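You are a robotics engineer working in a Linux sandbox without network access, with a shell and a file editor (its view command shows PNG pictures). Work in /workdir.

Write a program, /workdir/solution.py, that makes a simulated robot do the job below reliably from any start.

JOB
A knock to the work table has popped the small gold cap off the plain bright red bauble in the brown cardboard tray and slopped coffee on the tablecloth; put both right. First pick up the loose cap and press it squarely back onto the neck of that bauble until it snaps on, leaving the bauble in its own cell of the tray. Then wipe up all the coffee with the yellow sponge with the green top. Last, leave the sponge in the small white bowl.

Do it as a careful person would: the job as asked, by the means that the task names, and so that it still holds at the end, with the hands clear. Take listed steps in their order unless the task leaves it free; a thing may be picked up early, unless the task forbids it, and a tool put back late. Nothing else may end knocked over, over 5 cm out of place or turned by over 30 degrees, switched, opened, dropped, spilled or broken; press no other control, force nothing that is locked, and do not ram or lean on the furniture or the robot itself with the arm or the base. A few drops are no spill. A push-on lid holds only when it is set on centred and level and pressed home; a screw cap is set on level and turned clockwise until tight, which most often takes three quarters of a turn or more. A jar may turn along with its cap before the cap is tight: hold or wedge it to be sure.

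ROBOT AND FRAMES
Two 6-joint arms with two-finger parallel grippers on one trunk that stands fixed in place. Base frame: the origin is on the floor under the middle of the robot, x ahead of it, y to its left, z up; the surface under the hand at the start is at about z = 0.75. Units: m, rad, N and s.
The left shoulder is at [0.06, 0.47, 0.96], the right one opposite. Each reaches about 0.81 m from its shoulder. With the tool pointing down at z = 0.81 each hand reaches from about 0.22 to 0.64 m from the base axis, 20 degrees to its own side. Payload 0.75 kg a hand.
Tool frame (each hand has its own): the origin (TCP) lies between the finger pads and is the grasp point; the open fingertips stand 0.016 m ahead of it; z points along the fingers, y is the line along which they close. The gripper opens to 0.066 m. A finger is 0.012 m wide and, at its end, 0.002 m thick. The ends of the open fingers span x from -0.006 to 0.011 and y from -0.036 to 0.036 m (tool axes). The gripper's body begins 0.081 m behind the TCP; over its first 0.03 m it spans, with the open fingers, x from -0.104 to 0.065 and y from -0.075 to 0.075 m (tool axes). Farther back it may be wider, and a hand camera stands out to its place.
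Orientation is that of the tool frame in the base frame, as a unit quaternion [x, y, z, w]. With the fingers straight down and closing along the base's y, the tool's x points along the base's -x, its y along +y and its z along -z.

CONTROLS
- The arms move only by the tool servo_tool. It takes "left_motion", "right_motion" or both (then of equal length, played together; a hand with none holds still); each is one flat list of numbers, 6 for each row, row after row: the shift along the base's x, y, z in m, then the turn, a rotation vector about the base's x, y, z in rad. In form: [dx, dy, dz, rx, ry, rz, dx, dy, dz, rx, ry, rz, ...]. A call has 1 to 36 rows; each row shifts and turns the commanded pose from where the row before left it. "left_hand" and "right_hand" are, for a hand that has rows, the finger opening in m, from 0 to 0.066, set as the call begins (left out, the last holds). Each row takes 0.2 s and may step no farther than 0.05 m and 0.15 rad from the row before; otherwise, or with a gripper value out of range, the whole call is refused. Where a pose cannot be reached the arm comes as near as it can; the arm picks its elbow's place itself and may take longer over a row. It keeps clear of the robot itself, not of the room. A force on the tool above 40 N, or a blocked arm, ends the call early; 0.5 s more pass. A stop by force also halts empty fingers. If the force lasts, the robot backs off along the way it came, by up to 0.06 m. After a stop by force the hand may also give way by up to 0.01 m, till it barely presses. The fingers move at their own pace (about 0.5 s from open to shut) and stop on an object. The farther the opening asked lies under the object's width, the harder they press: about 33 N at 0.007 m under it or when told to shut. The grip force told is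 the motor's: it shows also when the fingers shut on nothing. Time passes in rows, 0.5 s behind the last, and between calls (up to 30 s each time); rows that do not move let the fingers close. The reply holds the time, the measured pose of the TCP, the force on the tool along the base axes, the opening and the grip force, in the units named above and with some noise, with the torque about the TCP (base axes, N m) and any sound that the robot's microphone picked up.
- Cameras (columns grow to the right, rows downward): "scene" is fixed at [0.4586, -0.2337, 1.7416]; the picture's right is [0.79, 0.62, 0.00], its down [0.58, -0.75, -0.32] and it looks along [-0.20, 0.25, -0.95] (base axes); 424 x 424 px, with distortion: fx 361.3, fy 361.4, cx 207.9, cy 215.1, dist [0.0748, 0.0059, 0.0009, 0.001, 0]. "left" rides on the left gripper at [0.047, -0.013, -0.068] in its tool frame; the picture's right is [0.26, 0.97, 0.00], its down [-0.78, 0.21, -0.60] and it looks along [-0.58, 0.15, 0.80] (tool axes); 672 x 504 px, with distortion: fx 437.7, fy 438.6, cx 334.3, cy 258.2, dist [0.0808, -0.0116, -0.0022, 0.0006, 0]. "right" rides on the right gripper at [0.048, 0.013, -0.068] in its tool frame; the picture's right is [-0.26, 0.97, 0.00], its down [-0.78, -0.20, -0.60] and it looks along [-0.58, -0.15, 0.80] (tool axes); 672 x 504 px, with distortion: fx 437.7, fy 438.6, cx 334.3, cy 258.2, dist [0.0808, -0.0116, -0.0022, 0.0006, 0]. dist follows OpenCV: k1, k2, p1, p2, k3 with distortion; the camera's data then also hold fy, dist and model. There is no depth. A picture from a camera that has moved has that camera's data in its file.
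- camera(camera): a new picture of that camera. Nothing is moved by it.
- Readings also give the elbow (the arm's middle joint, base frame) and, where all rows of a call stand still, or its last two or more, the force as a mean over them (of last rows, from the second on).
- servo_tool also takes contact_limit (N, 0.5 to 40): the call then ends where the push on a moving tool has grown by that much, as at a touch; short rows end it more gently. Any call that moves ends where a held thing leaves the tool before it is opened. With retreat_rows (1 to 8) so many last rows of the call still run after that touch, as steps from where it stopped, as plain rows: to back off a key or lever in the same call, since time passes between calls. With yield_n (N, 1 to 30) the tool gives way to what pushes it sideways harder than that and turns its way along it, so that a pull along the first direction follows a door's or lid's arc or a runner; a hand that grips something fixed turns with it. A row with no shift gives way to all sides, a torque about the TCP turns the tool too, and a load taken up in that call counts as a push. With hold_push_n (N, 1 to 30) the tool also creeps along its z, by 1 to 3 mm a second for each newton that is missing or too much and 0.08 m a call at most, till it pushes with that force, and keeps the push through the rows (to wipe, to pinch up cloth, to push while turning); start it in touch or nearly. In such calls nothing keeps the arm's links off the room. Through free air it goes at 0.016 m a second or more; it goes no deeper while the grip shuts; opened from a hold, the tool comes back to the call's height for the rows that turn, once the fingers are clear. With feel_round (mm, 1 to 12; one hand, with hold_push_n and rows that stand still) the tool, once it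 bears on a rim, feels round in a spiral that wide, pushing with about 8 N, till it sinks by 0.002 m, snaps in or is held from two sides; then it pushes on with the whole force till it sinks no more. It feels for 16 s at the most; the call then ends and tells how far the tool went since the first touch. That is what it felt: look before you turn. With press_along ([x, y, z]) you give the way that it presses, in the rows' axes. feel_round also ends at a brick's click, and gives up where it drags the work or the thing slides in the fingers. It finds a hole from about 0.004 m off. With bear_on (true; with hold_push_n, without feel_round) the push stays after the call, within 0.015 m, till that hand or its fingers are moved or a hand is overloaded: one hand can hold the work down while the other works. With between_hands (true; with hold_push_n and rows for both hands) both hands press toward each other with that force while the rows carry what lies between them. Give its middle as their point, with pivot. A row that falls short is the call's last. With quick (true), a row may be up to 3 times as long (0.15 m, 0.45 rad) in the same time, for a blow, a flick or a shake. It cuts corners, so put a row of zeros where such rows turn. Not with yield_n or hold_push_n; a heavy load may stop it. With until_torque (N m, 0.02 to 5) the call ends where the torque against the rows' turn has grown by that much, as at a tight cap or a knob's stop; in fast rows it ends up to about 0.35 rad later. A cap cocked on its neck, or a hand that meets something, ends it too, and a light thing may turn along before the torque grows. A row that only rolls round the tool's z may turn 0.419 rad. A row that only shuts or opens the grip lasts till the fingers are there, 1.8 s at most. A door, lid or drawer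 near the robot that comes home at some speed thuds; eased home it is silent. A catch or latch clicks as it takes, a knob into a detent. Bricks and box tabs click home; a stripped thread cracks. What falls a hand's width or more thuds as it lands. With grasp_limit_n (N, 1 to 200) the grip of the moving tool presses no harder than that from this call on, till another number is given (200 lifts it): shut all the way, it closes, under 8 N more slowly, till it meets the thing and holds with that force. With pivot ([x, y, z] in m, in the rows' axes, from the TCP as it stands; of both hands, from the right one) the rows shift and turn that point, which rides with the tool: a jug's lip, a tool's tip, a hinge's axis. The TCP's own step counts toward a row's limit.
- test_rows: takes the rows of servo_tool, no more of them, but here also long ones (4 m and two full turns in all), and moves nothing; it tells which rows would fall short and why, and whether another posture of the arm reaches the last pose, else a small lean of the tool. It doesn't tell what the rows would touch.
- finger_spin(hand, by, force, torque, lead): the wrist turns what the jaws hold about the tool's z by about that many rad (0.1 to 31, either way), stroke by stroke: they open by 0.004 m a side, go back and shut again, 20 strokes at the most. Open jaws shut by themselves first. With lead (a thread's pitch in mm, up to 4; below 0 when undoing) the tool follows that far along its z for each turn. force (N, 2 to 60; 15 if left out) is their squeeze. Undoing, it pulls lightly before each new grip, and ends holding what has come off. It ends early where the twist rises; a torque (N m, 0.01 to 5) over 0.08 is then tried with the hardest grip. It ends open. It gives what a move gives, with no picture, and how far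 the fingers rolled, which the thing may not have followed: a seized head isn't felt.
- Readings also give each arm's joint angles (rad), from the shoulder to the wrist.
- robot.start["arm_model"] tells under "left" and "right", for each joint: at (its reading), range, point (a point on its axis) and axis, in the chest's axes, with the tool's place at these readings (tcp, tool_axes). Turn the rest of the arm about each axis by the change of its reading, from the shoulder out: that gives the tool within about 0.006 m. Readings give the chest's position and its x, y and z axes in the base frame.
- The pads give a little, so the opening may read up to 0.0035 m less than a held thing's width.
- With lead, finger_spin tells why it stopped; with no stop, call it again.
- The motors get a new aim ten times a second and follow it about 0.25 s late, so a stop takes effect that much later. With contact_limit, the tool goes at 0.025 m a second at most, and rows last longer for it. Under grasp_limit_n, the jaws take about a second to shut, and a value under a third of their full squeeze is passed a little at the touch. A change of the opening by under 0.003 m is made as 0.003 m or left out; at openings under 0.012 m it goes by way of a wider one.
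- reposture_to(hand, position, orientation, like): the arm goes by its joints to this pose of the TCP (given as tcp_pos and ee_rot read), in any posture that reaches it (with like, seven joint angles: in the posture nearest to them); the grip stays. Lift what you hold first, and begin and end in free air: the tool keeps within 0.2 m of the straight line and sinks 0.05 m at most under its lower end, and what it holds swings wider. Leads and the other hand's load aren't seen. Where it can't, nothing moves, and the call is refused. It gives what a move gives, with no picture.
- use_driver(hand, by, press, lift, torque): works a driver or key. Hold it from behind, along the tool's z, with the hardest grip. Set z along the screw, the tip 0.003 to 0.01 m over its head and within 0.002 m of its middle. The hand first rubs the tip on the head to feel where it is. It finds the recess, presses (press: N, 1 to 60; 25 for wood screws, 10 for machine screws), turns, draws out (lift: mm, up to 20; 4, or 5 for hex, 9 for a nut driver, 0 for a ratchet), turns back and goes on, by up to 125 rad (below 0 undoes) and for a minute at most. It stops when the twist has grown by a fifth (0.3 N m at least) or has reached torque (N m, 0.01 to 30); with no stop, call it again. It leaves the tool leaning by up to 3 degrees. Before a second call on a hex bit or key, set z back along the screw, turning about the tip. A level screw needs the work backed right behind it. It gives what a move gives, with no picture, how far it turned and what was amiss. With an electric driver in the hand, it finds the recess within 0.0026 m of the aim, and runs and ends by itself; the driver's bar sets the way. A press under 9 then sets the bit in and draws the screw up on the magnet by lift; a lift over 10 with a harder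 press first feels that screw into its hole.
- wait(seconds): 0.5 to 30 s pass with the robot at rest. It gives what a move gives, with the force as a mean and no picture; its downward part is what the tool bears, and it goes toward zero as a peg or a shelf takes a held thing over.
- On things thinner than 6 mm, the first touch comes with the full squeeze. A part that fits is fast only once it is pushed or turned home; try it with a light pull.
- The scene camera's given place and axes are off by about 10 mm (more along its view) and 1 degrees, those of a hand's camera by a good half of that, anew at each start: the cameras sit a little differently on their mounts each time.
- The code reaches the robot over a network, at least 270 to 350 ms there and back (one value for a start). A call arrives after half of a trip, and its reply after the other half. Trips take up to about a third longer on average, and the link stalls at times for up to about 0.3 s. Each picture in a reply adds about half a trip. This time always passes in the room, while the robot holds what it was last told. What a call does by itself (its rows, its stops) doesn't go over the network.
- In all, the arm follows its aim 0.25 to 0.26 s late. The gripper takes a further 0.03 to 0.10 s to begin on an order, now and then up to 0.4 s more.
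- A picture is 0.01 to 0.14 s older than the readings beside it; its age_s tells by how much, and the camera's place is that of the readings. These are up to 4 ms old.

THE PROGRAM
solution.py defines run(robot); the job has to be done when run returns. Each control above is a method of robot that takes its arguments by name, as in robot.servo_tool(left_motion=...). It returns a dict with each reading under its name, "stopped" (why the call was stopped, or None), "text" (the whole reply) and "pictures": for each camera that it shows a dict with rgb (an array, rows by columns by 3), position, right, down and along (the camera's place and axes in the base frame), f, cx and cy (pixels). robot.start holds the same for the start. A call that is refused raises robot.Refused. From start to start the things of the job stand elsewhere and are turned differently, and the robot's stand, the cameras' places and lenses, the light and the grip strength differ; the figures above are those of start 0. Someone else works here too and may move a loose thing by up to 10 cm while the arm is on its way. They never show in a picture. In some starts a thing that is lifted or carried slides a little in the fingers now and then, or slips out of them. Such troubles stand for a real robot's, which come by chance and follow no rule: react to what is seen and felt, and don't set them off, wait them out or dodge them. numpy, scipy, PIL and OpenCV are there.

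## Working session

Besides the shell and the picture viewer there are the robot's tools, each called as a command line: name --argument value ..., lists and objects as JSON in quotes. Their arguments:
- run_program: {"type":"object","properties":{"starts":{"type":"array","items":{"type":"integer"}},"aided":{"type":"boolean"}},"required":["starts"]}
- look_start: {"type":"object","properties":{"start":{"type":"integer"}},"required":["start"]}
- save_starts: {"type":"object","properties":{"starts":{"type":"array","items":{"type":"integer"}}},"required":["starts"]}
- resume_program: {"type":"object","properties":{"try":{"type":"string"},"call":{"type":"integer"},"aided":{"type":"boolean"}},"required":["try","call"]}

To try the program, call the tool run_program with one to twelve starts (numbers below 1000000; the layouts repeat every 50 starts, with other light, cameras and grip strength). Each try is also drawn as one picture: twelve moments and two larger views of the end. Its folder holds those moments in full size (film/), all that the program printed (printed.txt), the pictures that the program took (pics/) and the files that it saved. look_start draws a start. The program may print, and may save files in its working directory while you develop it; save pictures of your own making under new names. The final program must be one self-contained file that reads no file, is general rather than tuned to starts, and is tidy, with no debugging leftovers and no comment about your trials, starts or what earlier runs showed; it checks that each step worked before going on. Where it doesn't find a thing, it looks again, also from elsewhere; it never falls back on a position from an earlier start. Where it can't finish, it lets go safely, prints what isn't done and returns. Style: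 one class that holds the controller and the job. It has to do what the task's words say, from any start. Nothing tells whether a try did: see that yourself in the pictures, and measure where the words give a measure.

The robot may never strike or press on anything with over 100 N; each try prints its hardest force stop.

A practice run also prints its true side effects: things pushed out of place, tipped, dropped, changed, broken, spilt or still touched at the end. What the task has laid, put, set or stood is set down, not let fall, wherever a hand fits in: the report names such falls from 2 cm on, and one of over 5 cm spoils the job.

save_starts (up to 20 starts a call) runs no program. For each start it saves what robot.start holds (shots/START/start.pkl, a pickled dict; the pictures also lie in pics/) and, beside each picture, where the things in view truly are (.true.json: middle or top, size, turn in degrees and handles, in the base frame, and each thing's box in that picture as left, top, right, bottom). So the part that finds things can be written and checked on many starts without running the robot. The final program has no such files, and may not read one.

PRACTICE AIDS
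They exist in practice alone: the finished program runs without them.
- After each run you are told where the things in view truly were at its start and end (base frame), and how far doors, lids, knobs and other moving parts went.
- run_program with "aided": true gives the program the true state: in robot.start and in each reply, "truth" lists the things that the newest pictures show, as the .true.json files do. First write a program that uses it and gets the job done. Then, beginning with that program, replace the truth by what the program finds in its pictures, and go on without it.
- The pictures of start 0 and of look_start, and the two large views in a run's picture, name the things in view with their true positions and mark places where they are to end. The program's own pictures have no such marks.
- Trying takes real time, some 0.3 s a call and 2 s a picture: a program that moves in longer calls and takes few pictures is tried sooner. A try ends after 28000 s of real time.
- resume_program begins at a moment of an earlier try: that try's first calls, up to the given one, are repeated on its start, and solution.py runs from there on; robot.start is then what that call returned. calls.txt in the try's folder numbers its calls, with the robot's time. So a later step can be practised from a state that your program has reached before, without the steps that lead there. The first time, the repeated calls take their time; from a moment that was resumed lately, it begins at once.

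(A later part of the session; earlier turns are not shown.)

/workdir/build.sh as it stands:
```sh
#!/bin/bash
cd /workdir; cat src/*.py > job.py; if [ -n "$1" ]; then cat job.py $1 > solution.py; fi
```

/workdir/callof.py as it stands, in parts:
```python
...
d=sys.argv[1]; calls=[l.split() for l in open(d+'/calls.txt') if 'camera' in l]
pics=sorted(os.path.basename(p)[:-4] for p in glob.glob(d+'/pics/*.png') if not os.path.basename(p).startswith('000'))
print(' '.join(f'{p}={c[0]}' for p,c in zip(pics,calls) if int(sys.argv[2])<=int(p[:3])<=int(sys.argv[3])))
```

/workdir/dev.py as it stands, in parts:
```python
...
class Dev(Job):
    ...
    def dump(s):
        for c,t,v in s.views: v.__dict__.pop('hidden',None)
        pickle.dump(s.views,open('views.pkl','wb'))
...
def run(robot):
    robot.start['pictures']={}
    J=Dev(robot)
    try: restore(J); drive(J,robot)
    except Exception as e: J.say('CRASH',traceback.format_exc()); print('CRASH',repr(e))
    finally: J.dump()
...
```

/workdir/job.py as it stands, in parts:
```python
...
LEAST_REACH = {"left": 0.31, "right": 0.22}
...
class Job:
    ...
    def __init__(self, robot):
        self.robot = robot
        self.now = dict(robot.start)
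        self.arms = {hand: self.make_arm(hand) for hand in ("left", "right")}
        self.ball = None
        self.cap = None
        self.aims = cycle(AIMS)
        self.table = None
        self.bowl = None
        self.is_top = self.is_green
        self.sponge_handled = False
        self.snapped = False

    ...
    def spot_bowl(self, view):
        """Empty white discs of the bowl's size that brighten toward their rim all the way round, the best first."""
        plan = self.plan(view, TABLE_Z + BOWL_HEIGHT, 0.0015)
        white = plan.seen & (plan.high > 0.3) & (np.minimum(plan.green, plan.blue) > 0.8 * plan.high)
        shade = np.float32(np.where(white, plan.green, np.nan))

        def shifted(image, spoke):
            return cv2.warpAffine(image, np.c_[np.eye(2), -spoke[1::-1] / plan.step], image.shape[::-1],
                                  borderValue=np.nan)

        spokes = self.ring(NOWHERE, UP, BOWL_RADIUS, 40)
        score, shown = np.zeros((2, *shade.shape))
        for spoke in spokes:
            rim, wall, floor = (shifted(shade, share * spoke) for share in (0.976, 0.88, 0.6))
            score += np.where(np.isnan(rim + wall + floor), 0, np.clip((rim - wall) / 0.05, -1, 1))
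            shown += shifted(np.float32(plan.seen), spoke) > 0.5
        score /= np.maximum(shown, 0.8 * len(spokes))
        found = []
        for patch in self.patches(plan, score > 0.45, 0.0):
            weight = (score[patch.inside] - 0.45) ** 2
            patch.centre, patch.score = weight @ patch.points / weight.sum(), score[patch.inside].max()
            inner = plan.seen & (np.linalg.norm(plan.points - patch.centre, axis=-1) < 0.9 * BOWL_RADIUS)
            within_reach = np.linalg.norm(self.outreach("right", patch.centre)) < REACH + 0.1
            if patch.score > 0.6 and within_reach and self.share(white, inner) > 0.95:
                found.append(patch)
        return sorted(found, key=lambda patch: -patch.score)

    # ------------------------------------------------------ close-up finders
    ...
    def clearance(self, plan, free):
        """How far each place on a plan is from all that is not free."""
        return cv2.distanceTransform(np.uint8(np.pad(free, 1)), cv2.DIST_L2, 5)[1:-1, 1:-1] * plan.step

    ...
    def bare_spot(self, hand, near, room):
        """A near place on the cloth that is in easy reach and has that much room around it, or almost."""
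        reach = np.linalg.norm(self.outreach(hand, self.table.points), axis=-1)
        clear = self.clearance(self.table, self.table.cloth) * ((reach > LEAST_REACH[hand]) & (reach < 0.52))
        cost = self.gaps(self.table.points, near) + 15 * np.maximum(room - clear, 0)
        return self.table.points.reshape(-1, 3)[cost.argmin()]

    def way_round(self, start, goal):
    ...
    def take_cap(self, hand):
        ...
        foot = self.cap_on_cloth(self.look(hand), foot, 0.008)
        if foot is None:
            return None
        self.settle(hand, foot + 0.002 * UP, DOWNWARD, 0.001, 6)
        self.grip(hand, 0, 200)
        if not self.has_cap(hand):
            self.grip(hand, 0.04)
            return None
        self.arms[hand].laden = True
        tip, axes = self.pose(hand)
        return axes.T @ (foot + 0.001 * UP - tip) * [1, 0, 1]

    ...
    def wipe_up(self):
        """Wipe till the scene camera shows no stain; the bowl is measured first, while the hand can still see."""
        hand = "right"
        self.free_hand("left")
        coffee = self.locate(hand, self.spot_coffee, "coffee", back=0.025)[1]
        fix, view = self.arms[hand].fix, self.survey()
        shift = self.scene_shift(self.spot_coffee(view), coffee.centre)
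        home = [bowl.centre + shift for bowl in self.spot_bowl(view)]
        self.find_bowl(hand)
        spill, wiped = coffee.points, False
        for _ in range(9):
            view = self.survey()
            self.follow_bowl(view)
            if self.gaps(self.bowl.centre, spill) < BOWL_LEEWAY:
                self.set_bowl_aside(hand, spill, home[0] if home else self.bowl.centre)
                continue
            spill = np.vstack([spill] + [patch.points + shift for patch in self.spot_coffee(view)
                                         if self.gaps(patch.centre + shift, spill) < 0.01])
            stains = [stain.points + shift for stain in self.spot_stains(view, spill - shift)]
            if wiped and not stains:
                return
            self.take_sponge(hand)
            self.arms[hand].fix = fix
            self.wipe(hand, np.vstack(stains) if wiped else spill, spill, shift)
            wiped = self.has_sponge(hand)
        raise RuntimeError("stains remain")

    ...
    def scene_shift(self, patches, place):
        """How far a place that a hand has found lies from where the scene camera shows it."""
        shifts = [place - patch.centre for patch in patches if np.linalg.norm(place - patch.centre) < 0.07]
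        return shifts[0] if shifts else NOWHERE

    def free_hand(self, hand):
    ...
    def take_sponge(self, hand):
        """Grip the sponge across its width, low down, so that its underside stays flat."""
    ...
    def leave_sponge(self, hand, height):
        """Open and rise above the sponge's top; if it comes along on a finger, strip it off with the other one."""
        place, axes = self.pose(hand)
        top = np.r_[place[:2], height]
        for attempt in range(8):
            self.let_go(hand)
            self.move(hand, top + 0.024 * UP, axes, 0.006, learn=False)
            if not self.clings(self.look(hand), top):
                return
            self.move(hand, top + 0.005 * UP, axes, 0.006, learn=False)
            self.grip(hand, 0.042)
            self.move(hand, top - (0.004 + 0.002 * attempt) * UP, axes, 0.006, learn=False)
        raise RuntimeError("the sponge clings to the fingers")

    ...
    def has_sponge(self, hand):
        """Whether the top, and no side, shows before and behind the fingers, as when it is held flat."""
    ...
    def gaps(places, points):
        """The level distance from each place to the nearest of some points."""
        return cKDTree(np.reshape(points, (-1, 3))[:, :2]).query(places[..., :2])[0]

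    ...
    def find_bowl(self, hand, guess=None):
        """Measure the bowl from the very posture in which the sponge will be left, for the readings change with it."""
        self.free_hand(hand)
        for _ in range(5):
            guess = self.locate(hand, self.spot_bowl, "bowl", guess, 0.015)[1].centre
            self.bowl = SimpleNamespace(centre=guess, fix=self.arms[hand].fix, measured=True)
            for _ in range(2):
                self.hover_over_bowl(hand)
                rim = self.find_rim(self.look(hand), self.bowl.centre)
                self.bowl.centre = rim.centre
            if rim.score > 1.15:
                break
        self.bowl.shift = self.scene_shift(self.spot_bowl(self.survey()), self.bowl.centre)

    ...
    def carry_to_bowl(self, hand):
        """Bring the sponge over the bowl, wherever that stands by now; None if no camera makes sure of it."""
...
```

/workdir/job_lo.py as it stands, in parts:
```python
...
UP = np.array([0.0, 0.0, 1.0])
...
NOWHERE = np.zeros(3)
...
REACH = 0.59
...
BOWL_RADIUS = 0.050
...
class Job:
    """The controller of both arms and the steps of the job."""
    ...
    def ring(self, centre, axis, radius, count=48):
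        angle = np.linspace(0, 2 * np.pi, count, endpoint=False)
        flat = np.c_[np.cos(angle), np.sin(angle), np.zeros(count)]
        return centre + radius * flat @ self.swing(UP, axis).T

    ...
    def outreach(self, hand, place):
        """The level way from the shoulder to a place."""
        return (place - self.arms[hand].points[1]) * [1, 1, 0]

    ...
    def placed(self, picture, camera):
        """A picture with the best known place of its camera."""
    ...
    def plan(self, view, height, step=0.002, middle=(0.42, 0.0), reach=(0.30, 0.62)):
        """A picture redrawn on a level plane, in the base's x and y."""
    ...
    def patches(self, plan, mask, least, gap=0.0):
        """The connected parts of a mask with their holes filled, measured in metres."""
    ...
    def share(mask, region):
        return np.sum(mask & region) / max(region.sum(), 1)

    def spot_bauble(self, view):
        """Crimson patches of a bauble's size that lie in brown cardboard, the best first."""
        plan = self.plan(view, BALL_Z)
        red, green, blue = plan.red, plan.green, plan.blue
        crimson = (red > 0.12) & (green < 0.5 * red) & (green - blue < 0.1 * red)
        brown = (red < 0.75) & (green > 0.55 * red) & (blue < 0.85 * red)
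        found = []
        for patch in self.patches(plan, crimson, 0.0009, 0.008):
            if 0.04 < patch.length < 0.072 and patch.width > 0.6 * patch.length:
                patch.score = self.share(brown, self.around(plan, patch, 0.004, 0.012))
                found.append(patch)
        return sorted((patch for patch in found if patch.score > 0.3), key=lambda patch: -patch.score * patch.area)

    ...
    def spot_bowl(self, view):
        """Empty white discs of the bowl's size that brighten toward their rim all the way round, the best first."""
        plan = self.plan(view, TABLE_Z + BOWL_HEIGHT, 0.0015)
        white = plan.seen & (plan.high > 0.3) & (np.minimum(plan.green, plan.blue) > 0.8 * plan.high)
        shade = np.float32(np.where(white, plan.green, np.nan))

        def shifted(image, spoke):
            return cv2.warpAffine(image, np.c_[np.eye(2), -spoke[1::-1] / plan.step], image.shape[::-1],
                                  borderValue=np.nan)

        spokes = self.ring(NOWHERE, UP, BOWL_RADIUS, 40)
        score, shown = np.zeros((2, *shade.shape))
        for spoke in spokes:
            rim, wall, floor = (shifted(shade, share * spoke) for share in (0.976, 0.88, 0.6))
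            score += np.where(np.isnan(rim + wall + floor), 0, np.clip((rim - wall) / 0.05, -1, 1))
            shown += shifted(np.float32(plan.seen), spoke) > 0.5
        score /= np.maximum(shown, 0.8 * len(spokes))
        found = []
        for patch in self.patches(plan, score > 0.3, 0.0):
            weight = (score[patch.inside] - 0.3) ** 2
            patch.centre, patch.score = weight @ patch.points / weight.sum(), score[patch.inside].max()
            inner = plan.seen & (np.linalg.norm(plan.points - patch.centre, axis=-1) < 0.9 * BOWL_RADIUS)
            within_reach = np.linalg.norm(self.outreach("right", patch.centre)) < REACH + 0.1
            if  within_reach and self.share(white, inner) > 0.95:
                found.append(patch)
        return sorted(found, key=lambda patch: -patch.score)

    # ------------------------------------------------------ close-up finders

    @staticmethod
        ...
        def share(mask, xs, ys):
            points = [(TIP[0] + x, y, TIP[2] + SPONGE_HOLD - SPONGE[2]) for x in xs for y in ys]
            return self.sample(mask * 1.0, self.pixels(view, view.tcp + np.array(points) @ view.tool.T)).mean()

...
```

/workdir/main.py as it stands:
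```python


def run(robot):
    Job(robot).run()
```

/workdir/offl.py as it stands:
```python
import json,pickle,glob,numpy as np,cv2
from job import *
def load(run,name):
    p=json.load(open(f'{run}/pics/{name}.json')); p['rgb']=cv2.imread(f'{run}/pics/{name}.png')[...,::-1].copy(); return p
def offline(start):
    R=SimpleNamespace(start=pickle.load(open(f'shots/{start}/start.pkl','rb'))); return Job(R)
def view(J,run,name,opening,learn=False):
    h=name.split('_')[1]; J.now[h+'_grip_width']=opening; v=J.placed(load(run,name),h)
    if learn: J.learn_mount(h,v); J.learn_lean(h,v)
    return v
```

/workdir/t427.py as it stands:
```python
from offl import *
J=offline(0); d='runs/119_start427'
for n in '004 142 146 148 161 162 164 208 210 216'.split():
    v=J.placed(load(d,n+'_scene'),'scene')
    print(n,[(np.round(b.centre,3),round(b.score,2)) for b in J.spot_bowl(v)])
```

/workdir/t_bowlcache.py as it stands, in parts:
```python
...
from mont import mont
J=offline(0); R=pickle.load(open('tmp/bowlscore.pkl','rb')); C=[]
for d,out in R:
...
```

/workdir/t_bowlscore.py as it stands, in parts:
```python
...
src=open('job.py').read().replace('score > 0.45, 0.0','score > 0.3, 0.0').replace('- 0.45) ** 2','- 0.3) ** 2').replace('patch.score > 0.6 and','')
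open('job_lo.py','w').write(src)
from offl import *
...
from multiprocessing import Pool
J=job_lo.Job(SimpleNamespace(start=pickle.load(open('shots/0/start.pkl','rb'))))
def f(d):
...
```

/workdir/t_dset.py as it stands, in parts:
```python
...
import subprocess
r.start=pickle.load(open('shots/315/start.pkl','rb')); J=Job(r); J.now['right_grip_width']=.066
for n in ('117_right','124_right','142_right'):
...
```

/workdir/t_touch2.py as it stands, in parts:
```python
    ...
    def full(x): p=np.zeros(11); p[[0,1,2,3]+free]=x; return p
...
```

View /workdir/tmp/a.png

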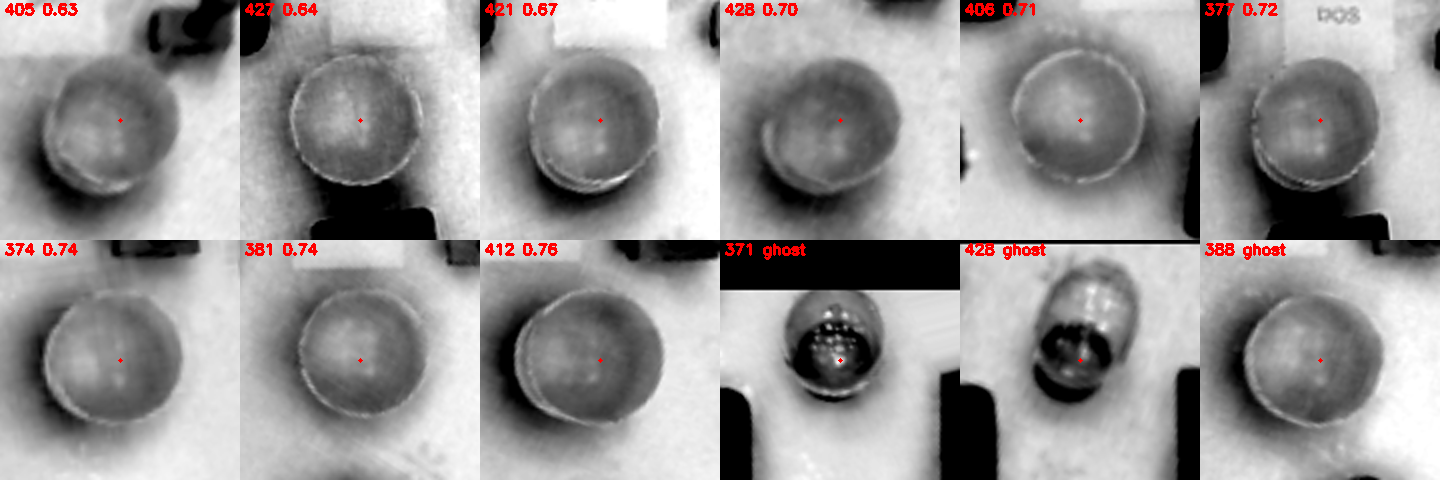

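```bash
cd /workdir; cat > t_bowlvar.py <<'E'
from offl import *
from scipy.ndimage import maximum_filter
J=offline(0); pts,C=pickle.load(open('tmp/bowlplans.pkl','rb'))
reach=np.linalg.norm(J.outreach('right',pts),axis=-1)<REACH+.1
spokes=J.ring(NOWHERE,UP,BOWL_RADIUS,40)
def shifted(image,spoke): return cv2.warpAffine(image,np.c_[np.eye(2),-spoke[1::-1]/.0015],image.shape[::-1],borderValue=np.nan)
V={'v0':lambda r,w,m,f:np.clip((r-w)/.05,-1,1),
   's.03':lambda r,w,m,f:np.clip((r-w)/.03,-1,1),
   's.02':lambda r,w,m,f:np.clip((r-w)/.02,-1,1),
   'kink.05':lambda r,w,m,f:np.clip((r-2*w+m)/.05,-1,1),
   'kink.03':lambda r,w,m,f:np.clip((r-2*w+m)/.03,-1,1),
   'min.03':lambda r,w,m,f:np.clip((r-w-np.maximum(w-m,0))/.03,-1,1),
   'min.02':lambda r,w,m,f:np.clip((r-w-np.maximum(w-m,0))/.02,-1,1),
   'minf.03':lambda r,w,m,f:np.clip((r-w-np.maximum(w-m,0)-np.maximum(w-f,0)/3)/.03,-1,1)}
def one(c):
    d,k,p,t=c
    white=p.seen&(p.high>.3)&(np.minimum(p.green,p.blue)>.8*p.high); shade=np.float32(np.where(white,p.green,np.nan))
    S={n:0 for n in V}; shown=0
    for s in spokes:
        r,w,m,f=(shifted(shade,x*s) for x in (.976,.88,.784,.6)); bad=np.isnan(r+w+m+f)
        for n,g in V.items(): S[n]=S[n]+np.where(bad,0,g(r,w,m,f))
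        shown=shown+(shifted(np.float32(p.seen),s)>.5)
    K=np.float32(np.hypot(*(np.indices((61,61))-30))<=30); gate=reach&(cv2.filter2D(np.float32(white),-1,K)>.95*cv2.filter2D(np.float32(p.seen),-1,K))
    dist=np.linalg.norm(pts[...,:2]-t[0],axis=-1) if t and k<3 else np.full(shade.shape,1.)
    out={}
    for n in V:
        s=S[n]/np.maximum(shown,32)*gate; peak=(s==maximum_filter(s,7))*s
        out[n]=(s[dist<.006].max(initial=0),peak[(dist>.009)&(dist<.05)].max(initial=0),peak[dist>=.05].max())
    return d[-3:],k,t is not None,out
from multiprocessing import Pool
cv2.setNumThreads(1)
with Pool(2) as P: R=P.map(one,[c for c in C if not (c[1]==3 and c[0].endswith(('427','397')))])
pickle.dump(R,open('tmp/bowlvar.pkl','wb'))
for n in V:
    f=lambda L:' '.join('%s:%.2f'%(b,a) for a,b in L[:4])
    print(n,'| true',f(sorted((o[n][0],d) for d,k,t,o in R if k<3 and t)),'| near',f(sorted(((o[n][1],d) for d,k,t,o in R),reverse=True)),'| far',f(sorted(((o[n][2],d) for d,k,t,o in R),reverse=True)),'| gap',f(sorted((o[n][0]-max(o[n][1:]),d) for d,k,t,o in R if k<3 and t)))
E
time python3 t_bowlvar.py
```

```text
v0 | true 410:0.38 399:0.38 410:0.39 417:0.40 | near 373:0.92 399:0.91 373:0.90 417:0.89 | far 371:0.93 371:0.92 371:0.91 421:0.67 | gap 399:-0.53 417:-0.49 371:-0.47 410:-0.46
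s.03 | true 410:0.36 417:0.36 410:0.36 399:0.48 | near 373:0.97 399:0.97 373:0.96 377:0.96 | far 371:0.99 371:0.99 371:0.97 405:0.79 | gap 417:-0.59 410:-0.49 399:-0.49 410:-0.45
s.02 | true 417:0.32 410:0.34 410:0.36 370:0.45 | near 373:0.99 373:0.99 399:0.99 377:0.98 | far 371:1.00 371:1.00 371:1.00 390:0.86 | gap 417:-0.63 410:-0.52 410:-0.48 370:-0.47
kink.05 | true 371:0.00 370:0.14 417:0.37 406:0.40 | near 415:0.87 416:0.86 410:0.82 373:0.82 | far 387:0.55 387:0.54 387:0.54 370:0.50 | gap 417:-0.43 370:-0.42 410:-0.35 371:-0.32
kink.03 | true 371:0.00 370:0.17 406:0.44 417:0.45 | near 415:0.93 416:0.90 417:0.89 410:0.87 | far 387:0.58 387:0.58 395:0.56 387:0.55 | gap 370:-0.48 417:-0.45 371:-0.41 421:-0.31
min.03 | true 370:0.00 371:0.00 417:0.16 410:0.25 | near 415:0.90 416:0.86 373:0.85 373:0.82 | far 387:0.54 387:0.54 387:0.52 370:0.52 | gap 417:-0.65 410:-0.56 370:-0.55 410:-0.40
min.02 | true 370:0.00 371:0.00 417:0.16 410:0.26 | near 415:0.93 416:0.89 373:0.87 417:0.84 | far 387:0.55 387:0.55 370:0.54 387:0.52 | gap 417:-0.68 370:-0.58 410:-0.57 410:-0.42
minf.03 | true 370:0.00 371:0.00 417:0.16 410:0.25 | near 415:0.83 416:0.82 373:0.78 410:0.77 | far 379:0.28 422:0.26 395:0.26 422:0.26 | gap 417:-0.53 410:-0.52 421:-0.40 421:-0.34
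real	0m37.830s
user	1m6.405s
sys	0m2.834s
```

```bash
cd /workdir; python3 - <<'E'
s=open('t_bowlvar.py').read()
s=s.replace("""    out={}
""","""    out={}
    if t and k<3:
        ref=(S['minf.03']+S['v0']+S['kink.05'])*gate*(dist<.04); xy=pts.reshape(-1,3)[ref.argmax(),:2]; dist=np.linalg.norm(pts[...,:2]-xy,axis=-1)
""")
s=s.replace("""   's.03':lambda r,w,m,f:np.clip((r-w)/.03,-1,1),
   's.02':lambda r,w,m,f:np.clip((r-w)/.02,-1,1),
""","""   'f.03':lambda r,w,m,f:np.clip((r-w-np.maximum(w-f,0)/3)/.03,-1,1),
   'f2.03':lambda r,w,m,f:np.clip((r-w-np.maximum(w-f,0)/2)/.03,-1,1),
   'f2.05':lambda r,w,m,f:np.clip((r-w-np.maximum(w-f,0)/2)/.05,-1,1),
   'f1.03':lambda r,w,m,f:np.clip((r-w-np.maximum(w-f,0))/.03,-1,1),
   'f1.02':lambda r,w,m,f:np.clip((r-w-np.maximum(w-f,0))/.02,-1,1),
""").replace("""   'kink.03':lambda r,w,m,f:np.clip((r-2*w+m)/.03,-1,1),
   'min.03':lambda r,w,m,f:np.clip((r-w-np.maximum(w-m,0))/.03,-1,1),
   'min.02':lambda r,w,m,f:np.clip((r-w-np.maximum(w-m,0))/.02,-1,1),
""","")
open('t_bowlvar.py','w').write(s)
E
python3 t_bowlvar.py
```

```text
v0 | true 371:0.25 405:0.51 381:0.52 381:0.52 | near 377:0.89 381:0.80 381:0.74 421:0.72 | far 371:0.93 371:0.92 371:0.91 421:0.67 | gap 371:-0.66 381:-0.29 381:-0.23 377:-0.21
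f.03 | true 371:0.01 381:0.56 381:0.57 405:0.63 | near 377:0.85 381:0.79 379:0.72 381:0.70 | far 390:0.40 422:0.39 379:0.39 379:0.38 | gap 371:-0.32 381:-0.23 381:-0.14 377:-0.04
f2.03 | true 371:0.00 381:0.54 381:0.56 405:0.62 | near 381:0.76 377:0.74 379:0.71 378:0.69 | far 422:0.37 379:0.36 379:0.36 395:0.34 | gap 371:-0.25 381:-0.20 381:-0.11 428:0.03
f2.05 | true 371:0.07 381:0.46 381:0.46 405:0.48 | near 377:0.69 381:0.67 378:0.59 373:0.58 | far 422:0.30 379:0.30 390:0.29 378:0.29 | gap 381:-0.21 371:-0.17 381:-0.12 428:-0.08
f1.03 | true 371:0.00 397:0.26 397:0.34 390:0.34 | near 415:0.69 379:0.69 373:0.68 378:0.68 | far 373:0.30 422:0.30 379:0.30 395:0.30 | gap 371:-0.20 378:-0.15 397:-0.13 397:-0.12
f1.02 | true 371:0.00 397:0.27 390:0.33 397:0.36 | near 415:0.80 379:0.76 415:0.74 373:0.72 | far 395:0.38 378:0.36 379:0.36 373:0.36 | gap 371:-0.23 397:-0.19 378:-0.18 397:-0.14
kink.05 | true 371:0.28 406:0.40 427:0.41 427:0.42 | near 413:0.76 382:0.76 413:0.76 417:0.75 | far 387:0.55 387:0.54 387:0.54 370:0.50 | gap 406:-0.13 427:-0.10 371:-0.09 384:-0.04
minf.03 | true 371:0.00 370:0.30 371:0.34 397:0.38 | near 378:0.65 415:0.64 373:0.64 415:0.63 | far 379:0.28 422:0.26 395:0.26 422:0.26 | gap 371:-0.24 384:-0.07 371:-0.07 378:-0.07
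```

```bash
cd /workdir; cat > t_bowlvar2.py <<'E'
from offl import *
import copy
J=offline(0); pts,C=pickle.load(open('tmp/bowlplans.pkl','rb'))
spokes=J.ring(NOWHERE,UP,BOWL_RADIUS,40)
def shifted(image,spoke): return cv2.warpAffine(image,np.c_[np.eye(2),-spoke[1::-1]/.0015],image.shape[::-1],borderValue=np.nan)
V={'v0':lambda r,w,f:np.clip((r-w)/.05,-1,1),
   'f4.03':lambda r,w,f:np.clip((r-w-np.maximum(w-f,0)/4)/.03,-1,1),
   'f3.03':lambda r,w,f:np.clip((r-w-np.maximum(w-f,0)/3)/.03,-1,1),
   'f3.04':lambda r,w,f:np.clip((r-w-np.maximum(w-f,0)/3)/.04,-1,1),
   'f2.03':lambda r,w,f:np.clip((r-w-np.maximum(w-f,0)/2)/.03,-1,1)}
def one(c):
    d,k,p,t=c; p=copy.copy(p); p.points=pts; p.seen=p.seen&(pts[...,0]<.72)
    white=p.seen&(p.high>.3)&(np.minimum(p.green,p.blue)>.8*p.high); shade=np.float32(np.where(white,p.green,np.nan))
    S={n:0 for n in V}; shown=0
    for s in spokes:
        r,w,f=(shifted(shade,x*s) for x in (.976,.88,.6)); bad=np.isnan(r+w+f)
        for n,g in V.items(): S[n]=S[n]+np.where(bad,0,g(r,w,f))
        shown=shown+(shifted(np.float32(p.seen),s)>.5)
    out={}
    for n in V:
        score=S[n]/np.maximum(shown,32); found=[]
        for q in J.patches(p,score>.45,0.):
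            wt=(score[q.inside]-.45)**2; c=wt@q.points/wt.sum(); inner=p.seen&(np.linalg.norm(pts-c,axis=-1)<.045)
            if np.linalg.norm(J.outreach('right',c))<REACH+.1 and J.share(white,inner)>.95: found.append((float(score[q.inside].max()),c[:2]))
        out[n]=sorted(found,key=lambda x:-x[0])
    return (d[-3:]+'/'+d[5:8],k),out
from multiprocessing import Pool
cv2.setNumThreads(1)
with Pool(2) as P: R=dict(P.map(one,C))
D=sorted({d for d,k in R}); f=lambda L:' '.join('%s:%.3g'%(b[:3],a) for a,b in L[:6])
for n in V:
    print(n)
    print('  true',f(sorted((min(R[d,k][n][0][0] if R[d,k][n] else 0 for k in (0,2)),d) for d in D)))
    print('  second',f(sorted(((max(R[d,k][n][1][0] if len(R[d,k][n])>1 else 0 for k in (0,2)),d) for d in D),reverse=True)))
    print('  filled',f(sorted(((R[d,3][n][0][0],d) for d in D if R[d,3][n]),reverse=True)))
    sp=sorted(((1e3*np.linalg.norm(R[d,0][n][0][1]-R[d,2][n][0][1]),d) for d in D if R[d,0][n] and R[d,2][n]),reverse=True)
    print('  spread',f([x for x in sp if x[0]<25]),'moved',sum(x[0]>=25 for x in sp))
    print('  vs v0',f(sorted(((1e3*np.linalg.norm(R[d,0][n][0][1]-R[d,0]['v0'][0][1]),d) for d in D if R[d,0][n] and R[d,0]['v0']),reverse=True)))
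E
time python3 t_bowlvar2.py
```

```text
v0
  true 405:0.634 427:0.651 421:0.666 428:0.695 406:0.7 377:0.702
  second 371:0.718 377:0.672 421:0.638 373:0.616 428:0.612 388:0.61
  filled 427:0.739 371:0.718 421:0.634 428:0.627 399:0.541 387:0.535
  spread 406:3.81 412:1.87 415:1.53 372:1.2 377:1.17 428:1.09 moved 5
  vs v0 429:0 428:0 427:0 426:0 425:0 424:0
f4.03
  true 371:0 405:0.637 377:0.66 427:0.664 428:0.689 421:0.711
  second 377:0.819 379:0.722 378:0.702 373:0.702 415:0.69 421:0.682
  filled 427:0.732
  spread 377:18.5 406:3.86 412:3.15 415:1.53 372:1.14 385:1.1 moved 4
  vs v0 405:24.9 377:19.5 421:19.2 428:0.956 384:0.477 374:0.438
f3.03
  true 371:0 405:0.63 427:0.654 377:0.656 428:0.665 384:0.693
  second 377:0.812 379:0.718 378:0.7 373:0.699 415:0.69 428:0.658
  filled 427:0.707
  spread 377:18.4 406:3.92 412:3.61 415:1.5 372:1.11 385:1.08 moved 4
  vs v0 405:24.9 377:19.5 421:19.2 428:1.08 384:0.583 383:0.564
f3.04
  true 371:0 405:0.578 377:0.579 427:0.642 428:0.656 421:0.672
  second 377:0.738 373:0.65 378:0.635 379:0.628 415:0.618 421:0.596
  filled 427:0.686
  spread 377:18 406:3.95 412:2.73 415:1.45 372:1.12 385:1.05 moved 4
  vs v0 377:19.3 421:19.2 428:0.956 384:0.583 383:0.545 397:0.522
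f2.03
  true 371:0 405:0.617 384:0.625 427:0.632 397:0.639 377:0.648
  second 377:0.744 379:0.709 378:0.694 373:0.692 415:0.689 412:0.667
  filled 427:0.657
  spread 428:24.2 406:4 377:2.13 415:1.49 422:1.09 372:1.07 moved 4
  vs v0 428:25.9 405:24.8 377:19.5 421:19.2 383:0.995 384:0.811
real	0m39.211s
user	1m1.055s
sys	0m7.054s
```

```bash
cd /workdir; cat > t_bowlvar3.py <<'E'
import re
src=open('job.py').read().replace('patch.score > 0.6 and','').replace("                found.append(patch)\n        return sorted(found, key=lambda patch: -patch.score)","                patch.dark=np.percentile(plan.high[inner],5); patch.med=np.median(plan.high[inner]); found.append(patch)\n        return sorted(found, key=lambda patch: -patch.score)")
open('job_lo.py','w').write(src)
from offl import *
import job_lo,os
from multiprocessing import Pool
cv2.setNumThreads(1)
J=job_lo.Job(SimpleNamespace(start=pickle.load(open('shots/0/start.pkl','rb'))))
R=pickle.load(open('tmp/bowlscore.pkl','rb'))
def f(d):
    names=sorted(os.path.basename(x)[:-4] for x in glob.glob(d+'/pics/*.png')); sc=[n for n in names if 'scene' in n]; rt=[n for n in names if 'right' in n]
    out=[]
    for n in (sc[1],rt[2]):
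        J.now['right_grip_width']=.066
        v=J.placed(load(d,n),n.split('_')[1]); out.append([(np.round(b.centre[:2],3).tolist(),round(float(b.score),2),round(float(b.dark),2),round(float(b.dark/b.med),2)) for b in J.spot_bowl(v)])
    return d[-3:],out
with Pool(2) as P: Q=P.map(f,[d for d,o in R])
pickle.dump(Q,open('tmp/bowlvar3.pkl','wb'))
for k,name in enumerate(('scene','hand')):
    true=[(o[k][0],d) for d,o in Q if o[k] and o[k][0][0][0]<.6]; print(name,len(true),'of',len(Q))
    print(' true lowest score',[(t[1],d) for t,d in sorted(true,key=lambda x:x[0][1])[:6]])
    print(' true darkest',[(t[2],d) for t,d in sorted(true,key=lambda x:x[0][2])[:6]]); print(' true least even',[(t[3],d) for t,d in sorted(true,key=lambda x:x[0][3])[:6]])
    far=[(b,d) for d,o in Q for b in o[k] if b[0][0]>=.6 or np.linalg.norm(np.subtract(b[0],o[k][0][0]))>.05 and o[k][0][0][0]<.6]
    print(' far',sorted(far,key=lambda x:-x[0][1])[:10])
E
time python3 t_bowlvar3.py
```

```text
scene 60 of 60
 true lowest score [(0.63, '405'), (0.64, '427'), (0.67, '421'), (0.7, '428'), (0.71, '406'), (0.72, '377')]
 true darkest [(0.69, '398'), (0.7, '377'), (0.7, '384'), (0.7, '391'), (0.7, '402'), (0.7, '412')]
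 true least even [(0.89, '373'), (0.89, '376'), (0.89, '377'), (0.89, '386'), (0.89, '389'), (0.89, '394')]
 far [(([0.701, -0.238], 0.72, 0.51, 0.69), '371'), (([0.683, -0.245], 0.6, 0.48, 0.59), '421'), (([0.678, -0.259], 0.6, 0.48, 0.6), '421'), (([0.676, -0.19], 0.59, 0.51, 0.65), '428'), (([0.389, -0.254], 0.58, 0.54, 0.7), '422'), (([0.65, -0.183], 0.58, 0.51, 0.65), '428'), (([0.45, -0.265], 0.57, 0.6, 0.74), '388'), (([0.547, -0.008], 0.55, 0.3, 0.58), '399'), (([0.629, -0.152], 0.54, 0.33, 0.53), '371'), (([0.417, -0.211], 0.54, 0.51, 0.68), '382')]
hand 55 of 60
 true lowest score [(0.46, '370'), (0.48, '418'), (0.5, '377'), (0.53, '390'), (0.77, '413'), (0.78, '427')]
 true darkest [(0.45, '377'), (0.52, '427'), (0.55, '418'), (0.61, '370'), (0.63, '382'), (0.63, '391')]
 true least even [(0.57, '377'), (0.71, '418'), (0.72, '427'), (0.77, '370'), (0.83, '394'), (0.84, '395')]
 far [(([0.688, -0.248], 0.57, 0.53, 0.59), '386'), (([0.704, -0.23], 0.52, 0.51, 0.61), '371'), (([0.701, -0.222], 0.51, 0.52, 0.61), '371'), (([0.681, -0.249], 0.48, 0.49, 0.57), '421'), (([0.677, -0.25], 0.46, 0.49, 0.58), '421'), (([0.692, -0.258], 0.45, 0.53, 0.58), '386')]
real	0m35.069s
user	0m58.960s
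sys	0m5.155s
```

```bash
cd /workdir; cp -r src src_v8; python3 - <<'E'
def sub(f,a,b):
    s=open(f).read(); assert s.count(a)==1,(f,a,s.count(a)); open(f,'w').write(s.replace(a,b))
sub('src/25_plan.py','''        """Empty white discs of the bowl's size that brighten toward their rim all the way round, the best first."""''',
'''        """Evenly white discs of the bowl's size that brighten toward their rim all the way round, the best first."""''')
sub('src/25_plan.py','''            patch.centre, patch.score = weight @ patch.points / weight.sum(), score[patch.inside].max()
''','''            patch.centre = weight @ patch.points / weight.sum()
''')
sub('src/25_plan.py','''            if patch.score > 0.6 and within_reach and self.share(white, inner) > 0.95:
                found.append(patch)
        return sorted(found, key=lambda patch: -patch.score)
''','''            if within_reach and self.share(white, inner) > 0.95:
                dark, usual = np.percentile(plan.high[inner], (5, 50))
                patch.score = score[patch.inside].max() - max(0.9 - dark / usual, 0)
                found.append(patch)
        return sorted((patch for patch in found if patch.score > 0.5), key=lambda patch: -patch.score)
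''')
sub('src/05_init.py','''        self.bowl = None
''','''        self.shift = NOWHERE
        self.bowl = None
''')
sub('src/50_sponge.py','''        """How far a place that a hand has found lies from where the scene camera shows it."""
        shifts = [place - patch.centre for patch in patches if np.linalg.norm(place - patch.centre) < 0.07]
        return shifts[0] if shifts else NOWHERE
''','''        """How far a place that a hand has found lies from where the scene camera shows it; if unseen, as before."""
        shifts = [place - patch.centre for patch in patches if np.linalg.norm(place - patch.centre) < 0.07]
        self.shift = shifts[0] if shifts else self.shift
        return self.shift
''')
sub('src/50_sponge.py','''        hand = "right"
        for _ in range(5):
            if self.bowl is None:
                self.find_bowl(hand)
            self.take_sponge(hand)
            seat = self.carry_to_bowl(hand)
            if seat is None:
                self.bowl = None
            elif self.has_sponge(hand):
''','''        hand, found = "right", self.bowl is not None
        for _ in range(5):
            if not found:
                self.find_bowl(hand)
            self.take_sponge(hand)
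            seat = self.carry_to_bowl(hand)
            found = seat is not None
            if found and self.has_sponge(hand):
''')
sub('src/50_sponge.py','''        raise RuntimeError("the sponge clings to the fingers")''','''        self.arms[hand].laden = True
        raise RuntimeError("the sponge clings to the fingers")''')
sub('src/50_sponge.py','''SimpleNamespace(centre=guess, fix=self.arms[hand].fix, measured=True)''','''SimpleNamespace(centre=guess, fix=self.arms[hand].fix, measured=True, shift=self.shift)''')
sub('src/38_seek.py','''        reach = np.linalg.norm(self.outreach(hand, self.table.points), axis=-1)
        clear = self.clearance(self.table, self.table.cloth) * ((reach > LEAST_REACH[hand]) & (reach < 0.52))
        cost = self.gaps(self.table.points, near) + 15 * np.maximum(room - clear, 0)
        return self.table.points.reshape(-1, 3)[cost.argmin()]
''','''        places, bare = self.table.points + self.shift * [1, 1, 0], self.table.cloth
        if self.bowl:
            bare = bare & (self.gaps(places, self.bowl.centre) > BOWL_RADIUS)
        reach = np.linalg.norm(self.outreach(hand, places), axis=-1)
        clear = self.clearance(self.table, bare) * ((reach > LEAST_REACH[hand]) & (reach < 0.52))
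        cost = self.gaps(places, near) + 15 * np.maximum(room - clear, 0)
        return places.reshape(-1, 3)[cost.argmin()]
''')
E
./build.sh; grep -n "def share" -A3 job.py; python3 t427.py; cat devall.py; echo ----; cat devx.py; ls dev*.py
```

```text
577:    def share(mask, region):
578-        return np.sum(mask & region) / max(region.sum(), 1)
579-
580-    def spot_bauble(self, view):
--
1521:        def share(mask, xs, ys):
1522-            points = [(TIP[0] + x, y, TIP[2] + SPONGE_HOLD - SPONGE[2]) for x in xs for y in ys]
1523-            return self.sample(mask * 1.0, self.pixels(view, view.tcp + np.array(points) @ view.tool.T)).mean()
1524-
004 [(array([ 0.458, -0.284,  0.799]), np.float64(0.64))]
142 [(array([ 0.458, -0.284,  0.799]), np.float64(0.64))]
146 [(array([ 0.458, -0.284,  0.799]), np.float64(0.6))]
148 [(array([ 0.458, -0.284,  0.799]), np.float64(0.62))]
161 [(array([ 0.458, -0.284,  0.799]), np.float64(0.54))]
162 [(array([ 0.458, -0.284,  0.799]), np.float64(0.59))]
164 [(array([ 0.457, -0.284,  0.799]), np.float64(0.59))]
208 [(array([ 0.458, -0.283,  0.799]), np.float64(0.64))]
210 [(array([ 0.458, -0.283,  0.799]), np.float64(0.7))]
216 [(array([ 0.458, -0.283,  0.799]), np.float64(0.71))]
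import traceback
def run(robot):
    J=Dev(robot)
    try: drive(J,robot)
    except Exception as e: J.say('CRASH',traceback.format_exc()); print('CRASH',repr(e))
    finally: J.dump()
----
def drive(J,robot): J.run()
dev.py
dev397.py
dev397a.py
dev397b.py
dev397c.py
dev397d.py
devall.py
devbase.py
devcap.py
devlean.py
devlean_a.py
devlean_b.py
devlean_c.py
devprobe.py
devq.py
devres.py
devres2.py
devrun.py
devsp.py
devtip.py
devtip2.py
devtouch.py
devx.py
devx_cap.py
devx_drop.py
```

```bash
cd /workdir; python3 - <<'E'
import json
X={m:json.load(open(f'runs/{d}/pics/000_left.json'))['position'][0] for m,d in (('late','099_start405'),('offset','119_start427'),('never','119_start421'))}
open('devx_bowl.py','w').write('''
MODES=%r
def drive(J,robot):
    x=robot.start['pictures']['left']['position'][0]; mode=min(MODES,key=lambda m:abs(MODES[m]-x)); print('mode',mode)
    spot=J.spot_bowl; state={'blind':mode=='never','found':0}
    def spot_bowl(view): return [] if state['blind'] and not hasattr(view,'tcp') else spot(view)
    J.spot_bowl=spot_bowl
    shift=J.scene_shift
    def scene_shift(patches,place):
        if place[2]>.78 and not state['found']:
            state['found']=1
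            if mode!='never': state['blind']=True; patches=[]
            if mode=='offset': J.shift=NOWHERE
        r=shift(patches,place); print('shift',np.round(r*1e3)); return r
    J.scene_shift=scene_shift
    wipe=J.wipe
    def wipe2(*a): state['blind']=mode=='never'; return wipe(*a)
    J.wipe=wipe2
    down=J.set_down
    def set_down(*a):
        r=down(*a); print('set down at',np.round(r,3),'bowl',np.round(J.bowl.centre,3)); return r
    J.set_down=set_down
    J.cap_bauble=lambda: None
    J.run()
''' % X); print(X)
E
cat devbase.py devall.py devx_bowl.py > dev.py; ./build.sh dev.py
```

```text
{'late': 0.2842, 'offset': 0.2324, 'never': 0.2709}
```

run_program --starts '[427,405,421]' --aided true

```text
start 427: the program ran to its end; ended at 332 s after 165 calls; force stops 0; side effects: none; picture: runs/120_start427/film.png
truly, at the start (base frame, m): plain bauble middle [0.374, 0.228, 0.786], turned -90.0 degrees; sponge middle [0.357, -0.318, 0.766]; weighing bowl middle [0.46, -0.3, 0.774], turned -90.0 degrees; bauble cap middle [0.374, 0.084, 0.823], turned -90.0 degrees; bauble cap middle [0.374, 0.012, 0.823], turned -90.0 degrees; bauble cap middle [0.374, 0.156, 0.823], turned -90.0 degrees; plain bauble middle [0.374, 0.084, 0.786], turned -90.0 degrees; bauble cap middle [0.446, 0.084, 0.823], turned -90.0 degrees; plain bauble middle [0.374, 0.012, 0.786], turned -90.0 degrees; plain bauble middle [0.374, 0.156, 0.786], turned -90.0 degrees; bauble cap middle [0.446, 0.156, 0.823], turned -90.0 degrees; bauble cap middle [0.29, -0.03, 0.759], turned -90.0 degrees; plain bauble middle [0.446, 0.084, 0.786], turned -90.0 degrees; bauble cap middle [0.446, 0.228, 0.823], turned -90.0 degrees; plain bauble middle [0.446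, 0.156, 0.786], turned -90.0 degrees; bauble tray middle [0.41, 0.12, 0.764], turned -90.0 degrees
truly, at the end (base frame, m): plain bauble middle [0.374, 0.228, 0.786], turned -90.0 degrees; sponge middle [0.473, -0.297, 0.8]; weighing bowl middle [0.46, -0.3, 0.774], turned -90.0 degrees; heat press switch middle [0.534, 0.527, 0.771], slid to 0.0 (shut 0.0, open 0.014); rubber stamp middle [0.54, -0.44, 0.789], turned -90.0 degrees; bauble cap middle [0.446, 0.228, 0.823], turned -90.0 degrees; gift card middle [0.545, -0.56, 0.75], turned -90.0 degrees; plain bauble middle [0.446, 0.228, 0.786], turned -90.0 degrees; white print blank middle [0.545, 0.41, 0.751], turned -90.0 degrees; bauble cap middle [0.374, 0.156, 0.823], turned -90.0 degrees
truly, parts that move: heat press switch slides from 0 (shut) to 14 (open) mm: 0 at the start, 0 to 0 on the way, 0 at the end; kitchen scale tare button slides from 0 (shut) to 2 (open) mm: -0 at the start, -0 to -0 on the way, -0 at the end; turntable switch slides from 0 (shut) to 14 (open) mm: 0 at the start, 0 to 0 on the way, 0 at the end; turntable plate turns from 0 (shut) to 360 (open) degrees: 0 at the start, 0 to 0 on the way, 0 at the end
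mode offset
shift [ -1. -17.   0.]
shift [0. 0. 0.]
set down at [ 0.3 -0.3  0.8] bowl [ 0.5 -0.3  0.8]
shift [  2. -18.  -0.]
Done: cap on, coffee wiped up, sponge in the bowl.

start 405: the program ran to its end; ended at 436 s after 223 calls; force stops 0; side effects: none; picture: runs/120_start405/film.png
truly, at the start (base frame, m): plain bauble middle [0.374, 0.278, 0.786], turned -90.0 degrees; sponge middle [0.294, -0.358, 0.766]; weighing bowl middle [0.45, -0.312, 0.774], turned 180.0 degrees; bauble cap middle [0.374, 0.134, 0.823], turned -90.0 degrees; bauble cap middle [0.374, 0.062, 0.823], turned -90.0 degrees; bauble cap middle [0.374, 0.206, 0.823], turned -90.0 degrees; bauble cap middle [0.446, 0.134, 0.823], turned -90.0 degrees; plain bauble middle [0.374, 0.134, 0.786], turned -90.0 degrees; plain bauble middle [0.374, 0.062, 0.786], turned -90.0 degrees; bauble cap middle [0.446, 0.206, 0.823], turned -90.0 degrees; plain bauble middle [0.374, 0.206, 0.786], turned -90.0 degrees; plain bauble middle [0.446, 0.134, 0.786], turned -90.0 degrees; plain bauble middle [0.446, 0.206, 0.786], turned -90.0 degrees; bauble tray middle [0.41, 0.17, 0.764], turned -90.0 degrees; bauble cap middle [0.446, 0.278, 0.823], turned -90.0 degrees; bauble cap middle [0.29, 0.02, 0.759], turned -90.0 degrees
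truly, at the end (base frame, m): plain bauble middle [0.374, 0.278, 0.786], turned -90.0 degrees; sponge middle [0.464, -0.308, 0.8]; weighing bowl middle [0.45, -0.312, 0.774], turned 179.0 degrees; bauble cap middle [0.446, 0.278, 0.823], turned -90.0 degrees; bauble cap middle [0.374, 0.206, 0.823], turned -90.0 degrees; plain bauble middle [0.446, 0.278, 0.786], turned -90.0 degrees; rubber stamp middle [0.54, -0.39, 0.789], turned -90.0 degrees; plain bauble middle [0.374, 0.206, 0.786], turned -90.0 degrees; gift card middle [0.545, -0.51, 0.75], turned -90.0 degrees; bauble cap middle [0.446, 0.206, 0.823], turned -90.0 degrees; white print blank middle [0.545, 0.46, 0.751], turned -90.0 degrees; plain bauble middle [0.446, 0.206, 0.786], turned -90.0 degrees; cash box key middle [0.52, -0.723, 0.79], turned to 0.0 degrees (shut 0.0, open 90.0); engraver switch middle [0.634, 0.287, 0.95], slid to 0.0 (shut 0.0, open 0.014); bauble cap middle [0.374, 0.134, 0.823], turned -90.0 degrees
truly, parts that move: kitchen scale tare button slides from 0 (shut) to 2 (open) mm: -0 at the start, -0 to -0 on the way, -0 at the end; engraver switch slides from 0 (shut) to 14 (open) mm: 0 at the start, 0 to 0 on the way, 0 at the end; cash box key turns from 0 (shut) to 90 (open) degrees: 0 at the start, 0 to 0 on the way, 0 at the end; turntable switch slides from 0 (shut) to 14 (open) mm: 0 at the start, 0 to 0 on the way, 0 at the end; turntable plate turns from 0 (shut) to 360 (open) degrees: 0 at the start, 0 to 0 on the way, 0 at the end; cash box lid turns from 0 (shut) to 105 (open) degrees: -0 at the start, -0 to -0 on the way, -0 at the end
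mode late
shift [12. -7.  0.]
shift [12. -7.  0.]
set down at [ 0.4 -0.4  0.8] bowl [ 0.5 -0.3  0.8]
shift [ 13. -16.   2.]
Done: cap on, coffee wiped up, sponge in the bowl.

start 421: the program ran to its end; ended at 206 s after 106 calls; force stops 0; side effects: none; picture: runs/120_start421/film.png
truly, at the start (base frame, m): plain bauble middle [0.324, 0.278, 0.786], turned -90.0 degrees; sponge middle [0.253, -0.23, 0.766]; weighing bowl middle [0.395, -0.259, 0.774], turned -15.0 degrees; bauble cap middle [0.324, 0.134, 0.823], turned -90.0 degrees; bauble cap middle [0.324, 0.206, 0.823], turned -90.0 degrees; bauble cap middle [0.396, 0.134, 0.823], turned -90.0 degrees; bauble cap middle [0.396, 0.206, 0.823], turned -90.0 degrees; bauble cap middle [0.324, 0.062, 0.823], turned -90.0 degrees; plain bauble middle [0.324, 0.134, 0.786], turned -90.0 degrees; bauble cap middle [0.396, 0.278, 0.823], turned -90.0 degrees; plain bauble middle [0.324, 0.206, 0.786], turned -90.0 degrees; plain bauble middle [0.396, 0.134, 0.786], turned -90.0 degrees; plain bauble middle [0.396, 0.206, 0.786], turned -90.0 degrees; plain bauble middle [0.324, 0.062, 0.786], turned -90.0 degrees; kitchen scale tare button middle [0.489, -0.155, 0.769], slid to -0.0 (shut 0.0, open 0.002); bauble tray middle [0.36, 0.17, 0.764], turned -90.0 degrees
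truly, at the end (base frame, m): plain bauble middle [0.324, 0.278, 0.786], turned -90.0 degrees; sponge middle [0.405, -0.25, 0.8]; weighing bowl middle [0.395, -0.259, 0.774], turned -15.0 degrees; bauble cap middle [0.396, 0.278, 0.823], turned -90.0 degrees; heat press switch middle [0.484, 0.577, 0.771], slid to 0.0 (shut 0.0, open 0.014); rubber stamp middle [0.49, -0.39, 0.789], turned -90.0 degrees; plain bauble middle [0.396, 0.278, 0.786], turned -90.0 degrees; bauble cap middle [0.324, 0.206, 0.823], turned -90.0 degrees; gift card middle [0.495, -0.51, 0.75], turned -90.0 degrees; white print blank middle [0.495, 0.46, 0.751], turned -90.0 degrees; bauble cap middle [0.396, 0.206, 0.823], turned -90.0 degrees; plain bauble middle [0.324, 0.206, 0.786], turned -90.0 degrees; engraver switch middle [0.584, 0.287, 0.95], slid to 0.0 (shut 0.0, open 0.014); start key middle [0.63, 0.34, 0.987], slid to -0.0 (shut 0.0, open 0.002); plain bauble middle [0.396, 0.206, 0.786], turned -90.0 degrees; coin middle [0.565, -0.53, 0.751], turned -90.0 degrees
truly, parts that move: kitchen scale tare button slides from 0 (shut) to 2 (open) mm: -0 at the start, -0 to -0 on the way, -0 at the end; heat press switch slides from 0 (shut) to 14 (open) mm: 0 at the start, 0 to 0 on the way, 0 at the end; engraver switch slides from 0 (shut) to 14 (open) mm: 0 at the start, 0 to 0 on the way, 0 at the end; start key slides from 0 (shut) to 2 (open) mm: -0 at the start, -0 to -0 on the way, -0 at the end; turntable switch slides from 0 (shut) to 14 (open) mm: 0 at the start, 0 to 0 on the way, 0 at the end; cash box key turns from 0 (shut) to 90 (open) degrees: 0 at the start, 0 to 0 on the way, 0 at the end; turntable plate turns from 0 (shut) to 360 (open) degrees: 0 at the start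, 0 to 0 on the way, 0 at the end
mode never
shift [13.  4.  0.]
shift [13.  4.  0.]
Done: cap on, coffee wiped up, sponge in the bowl.
```

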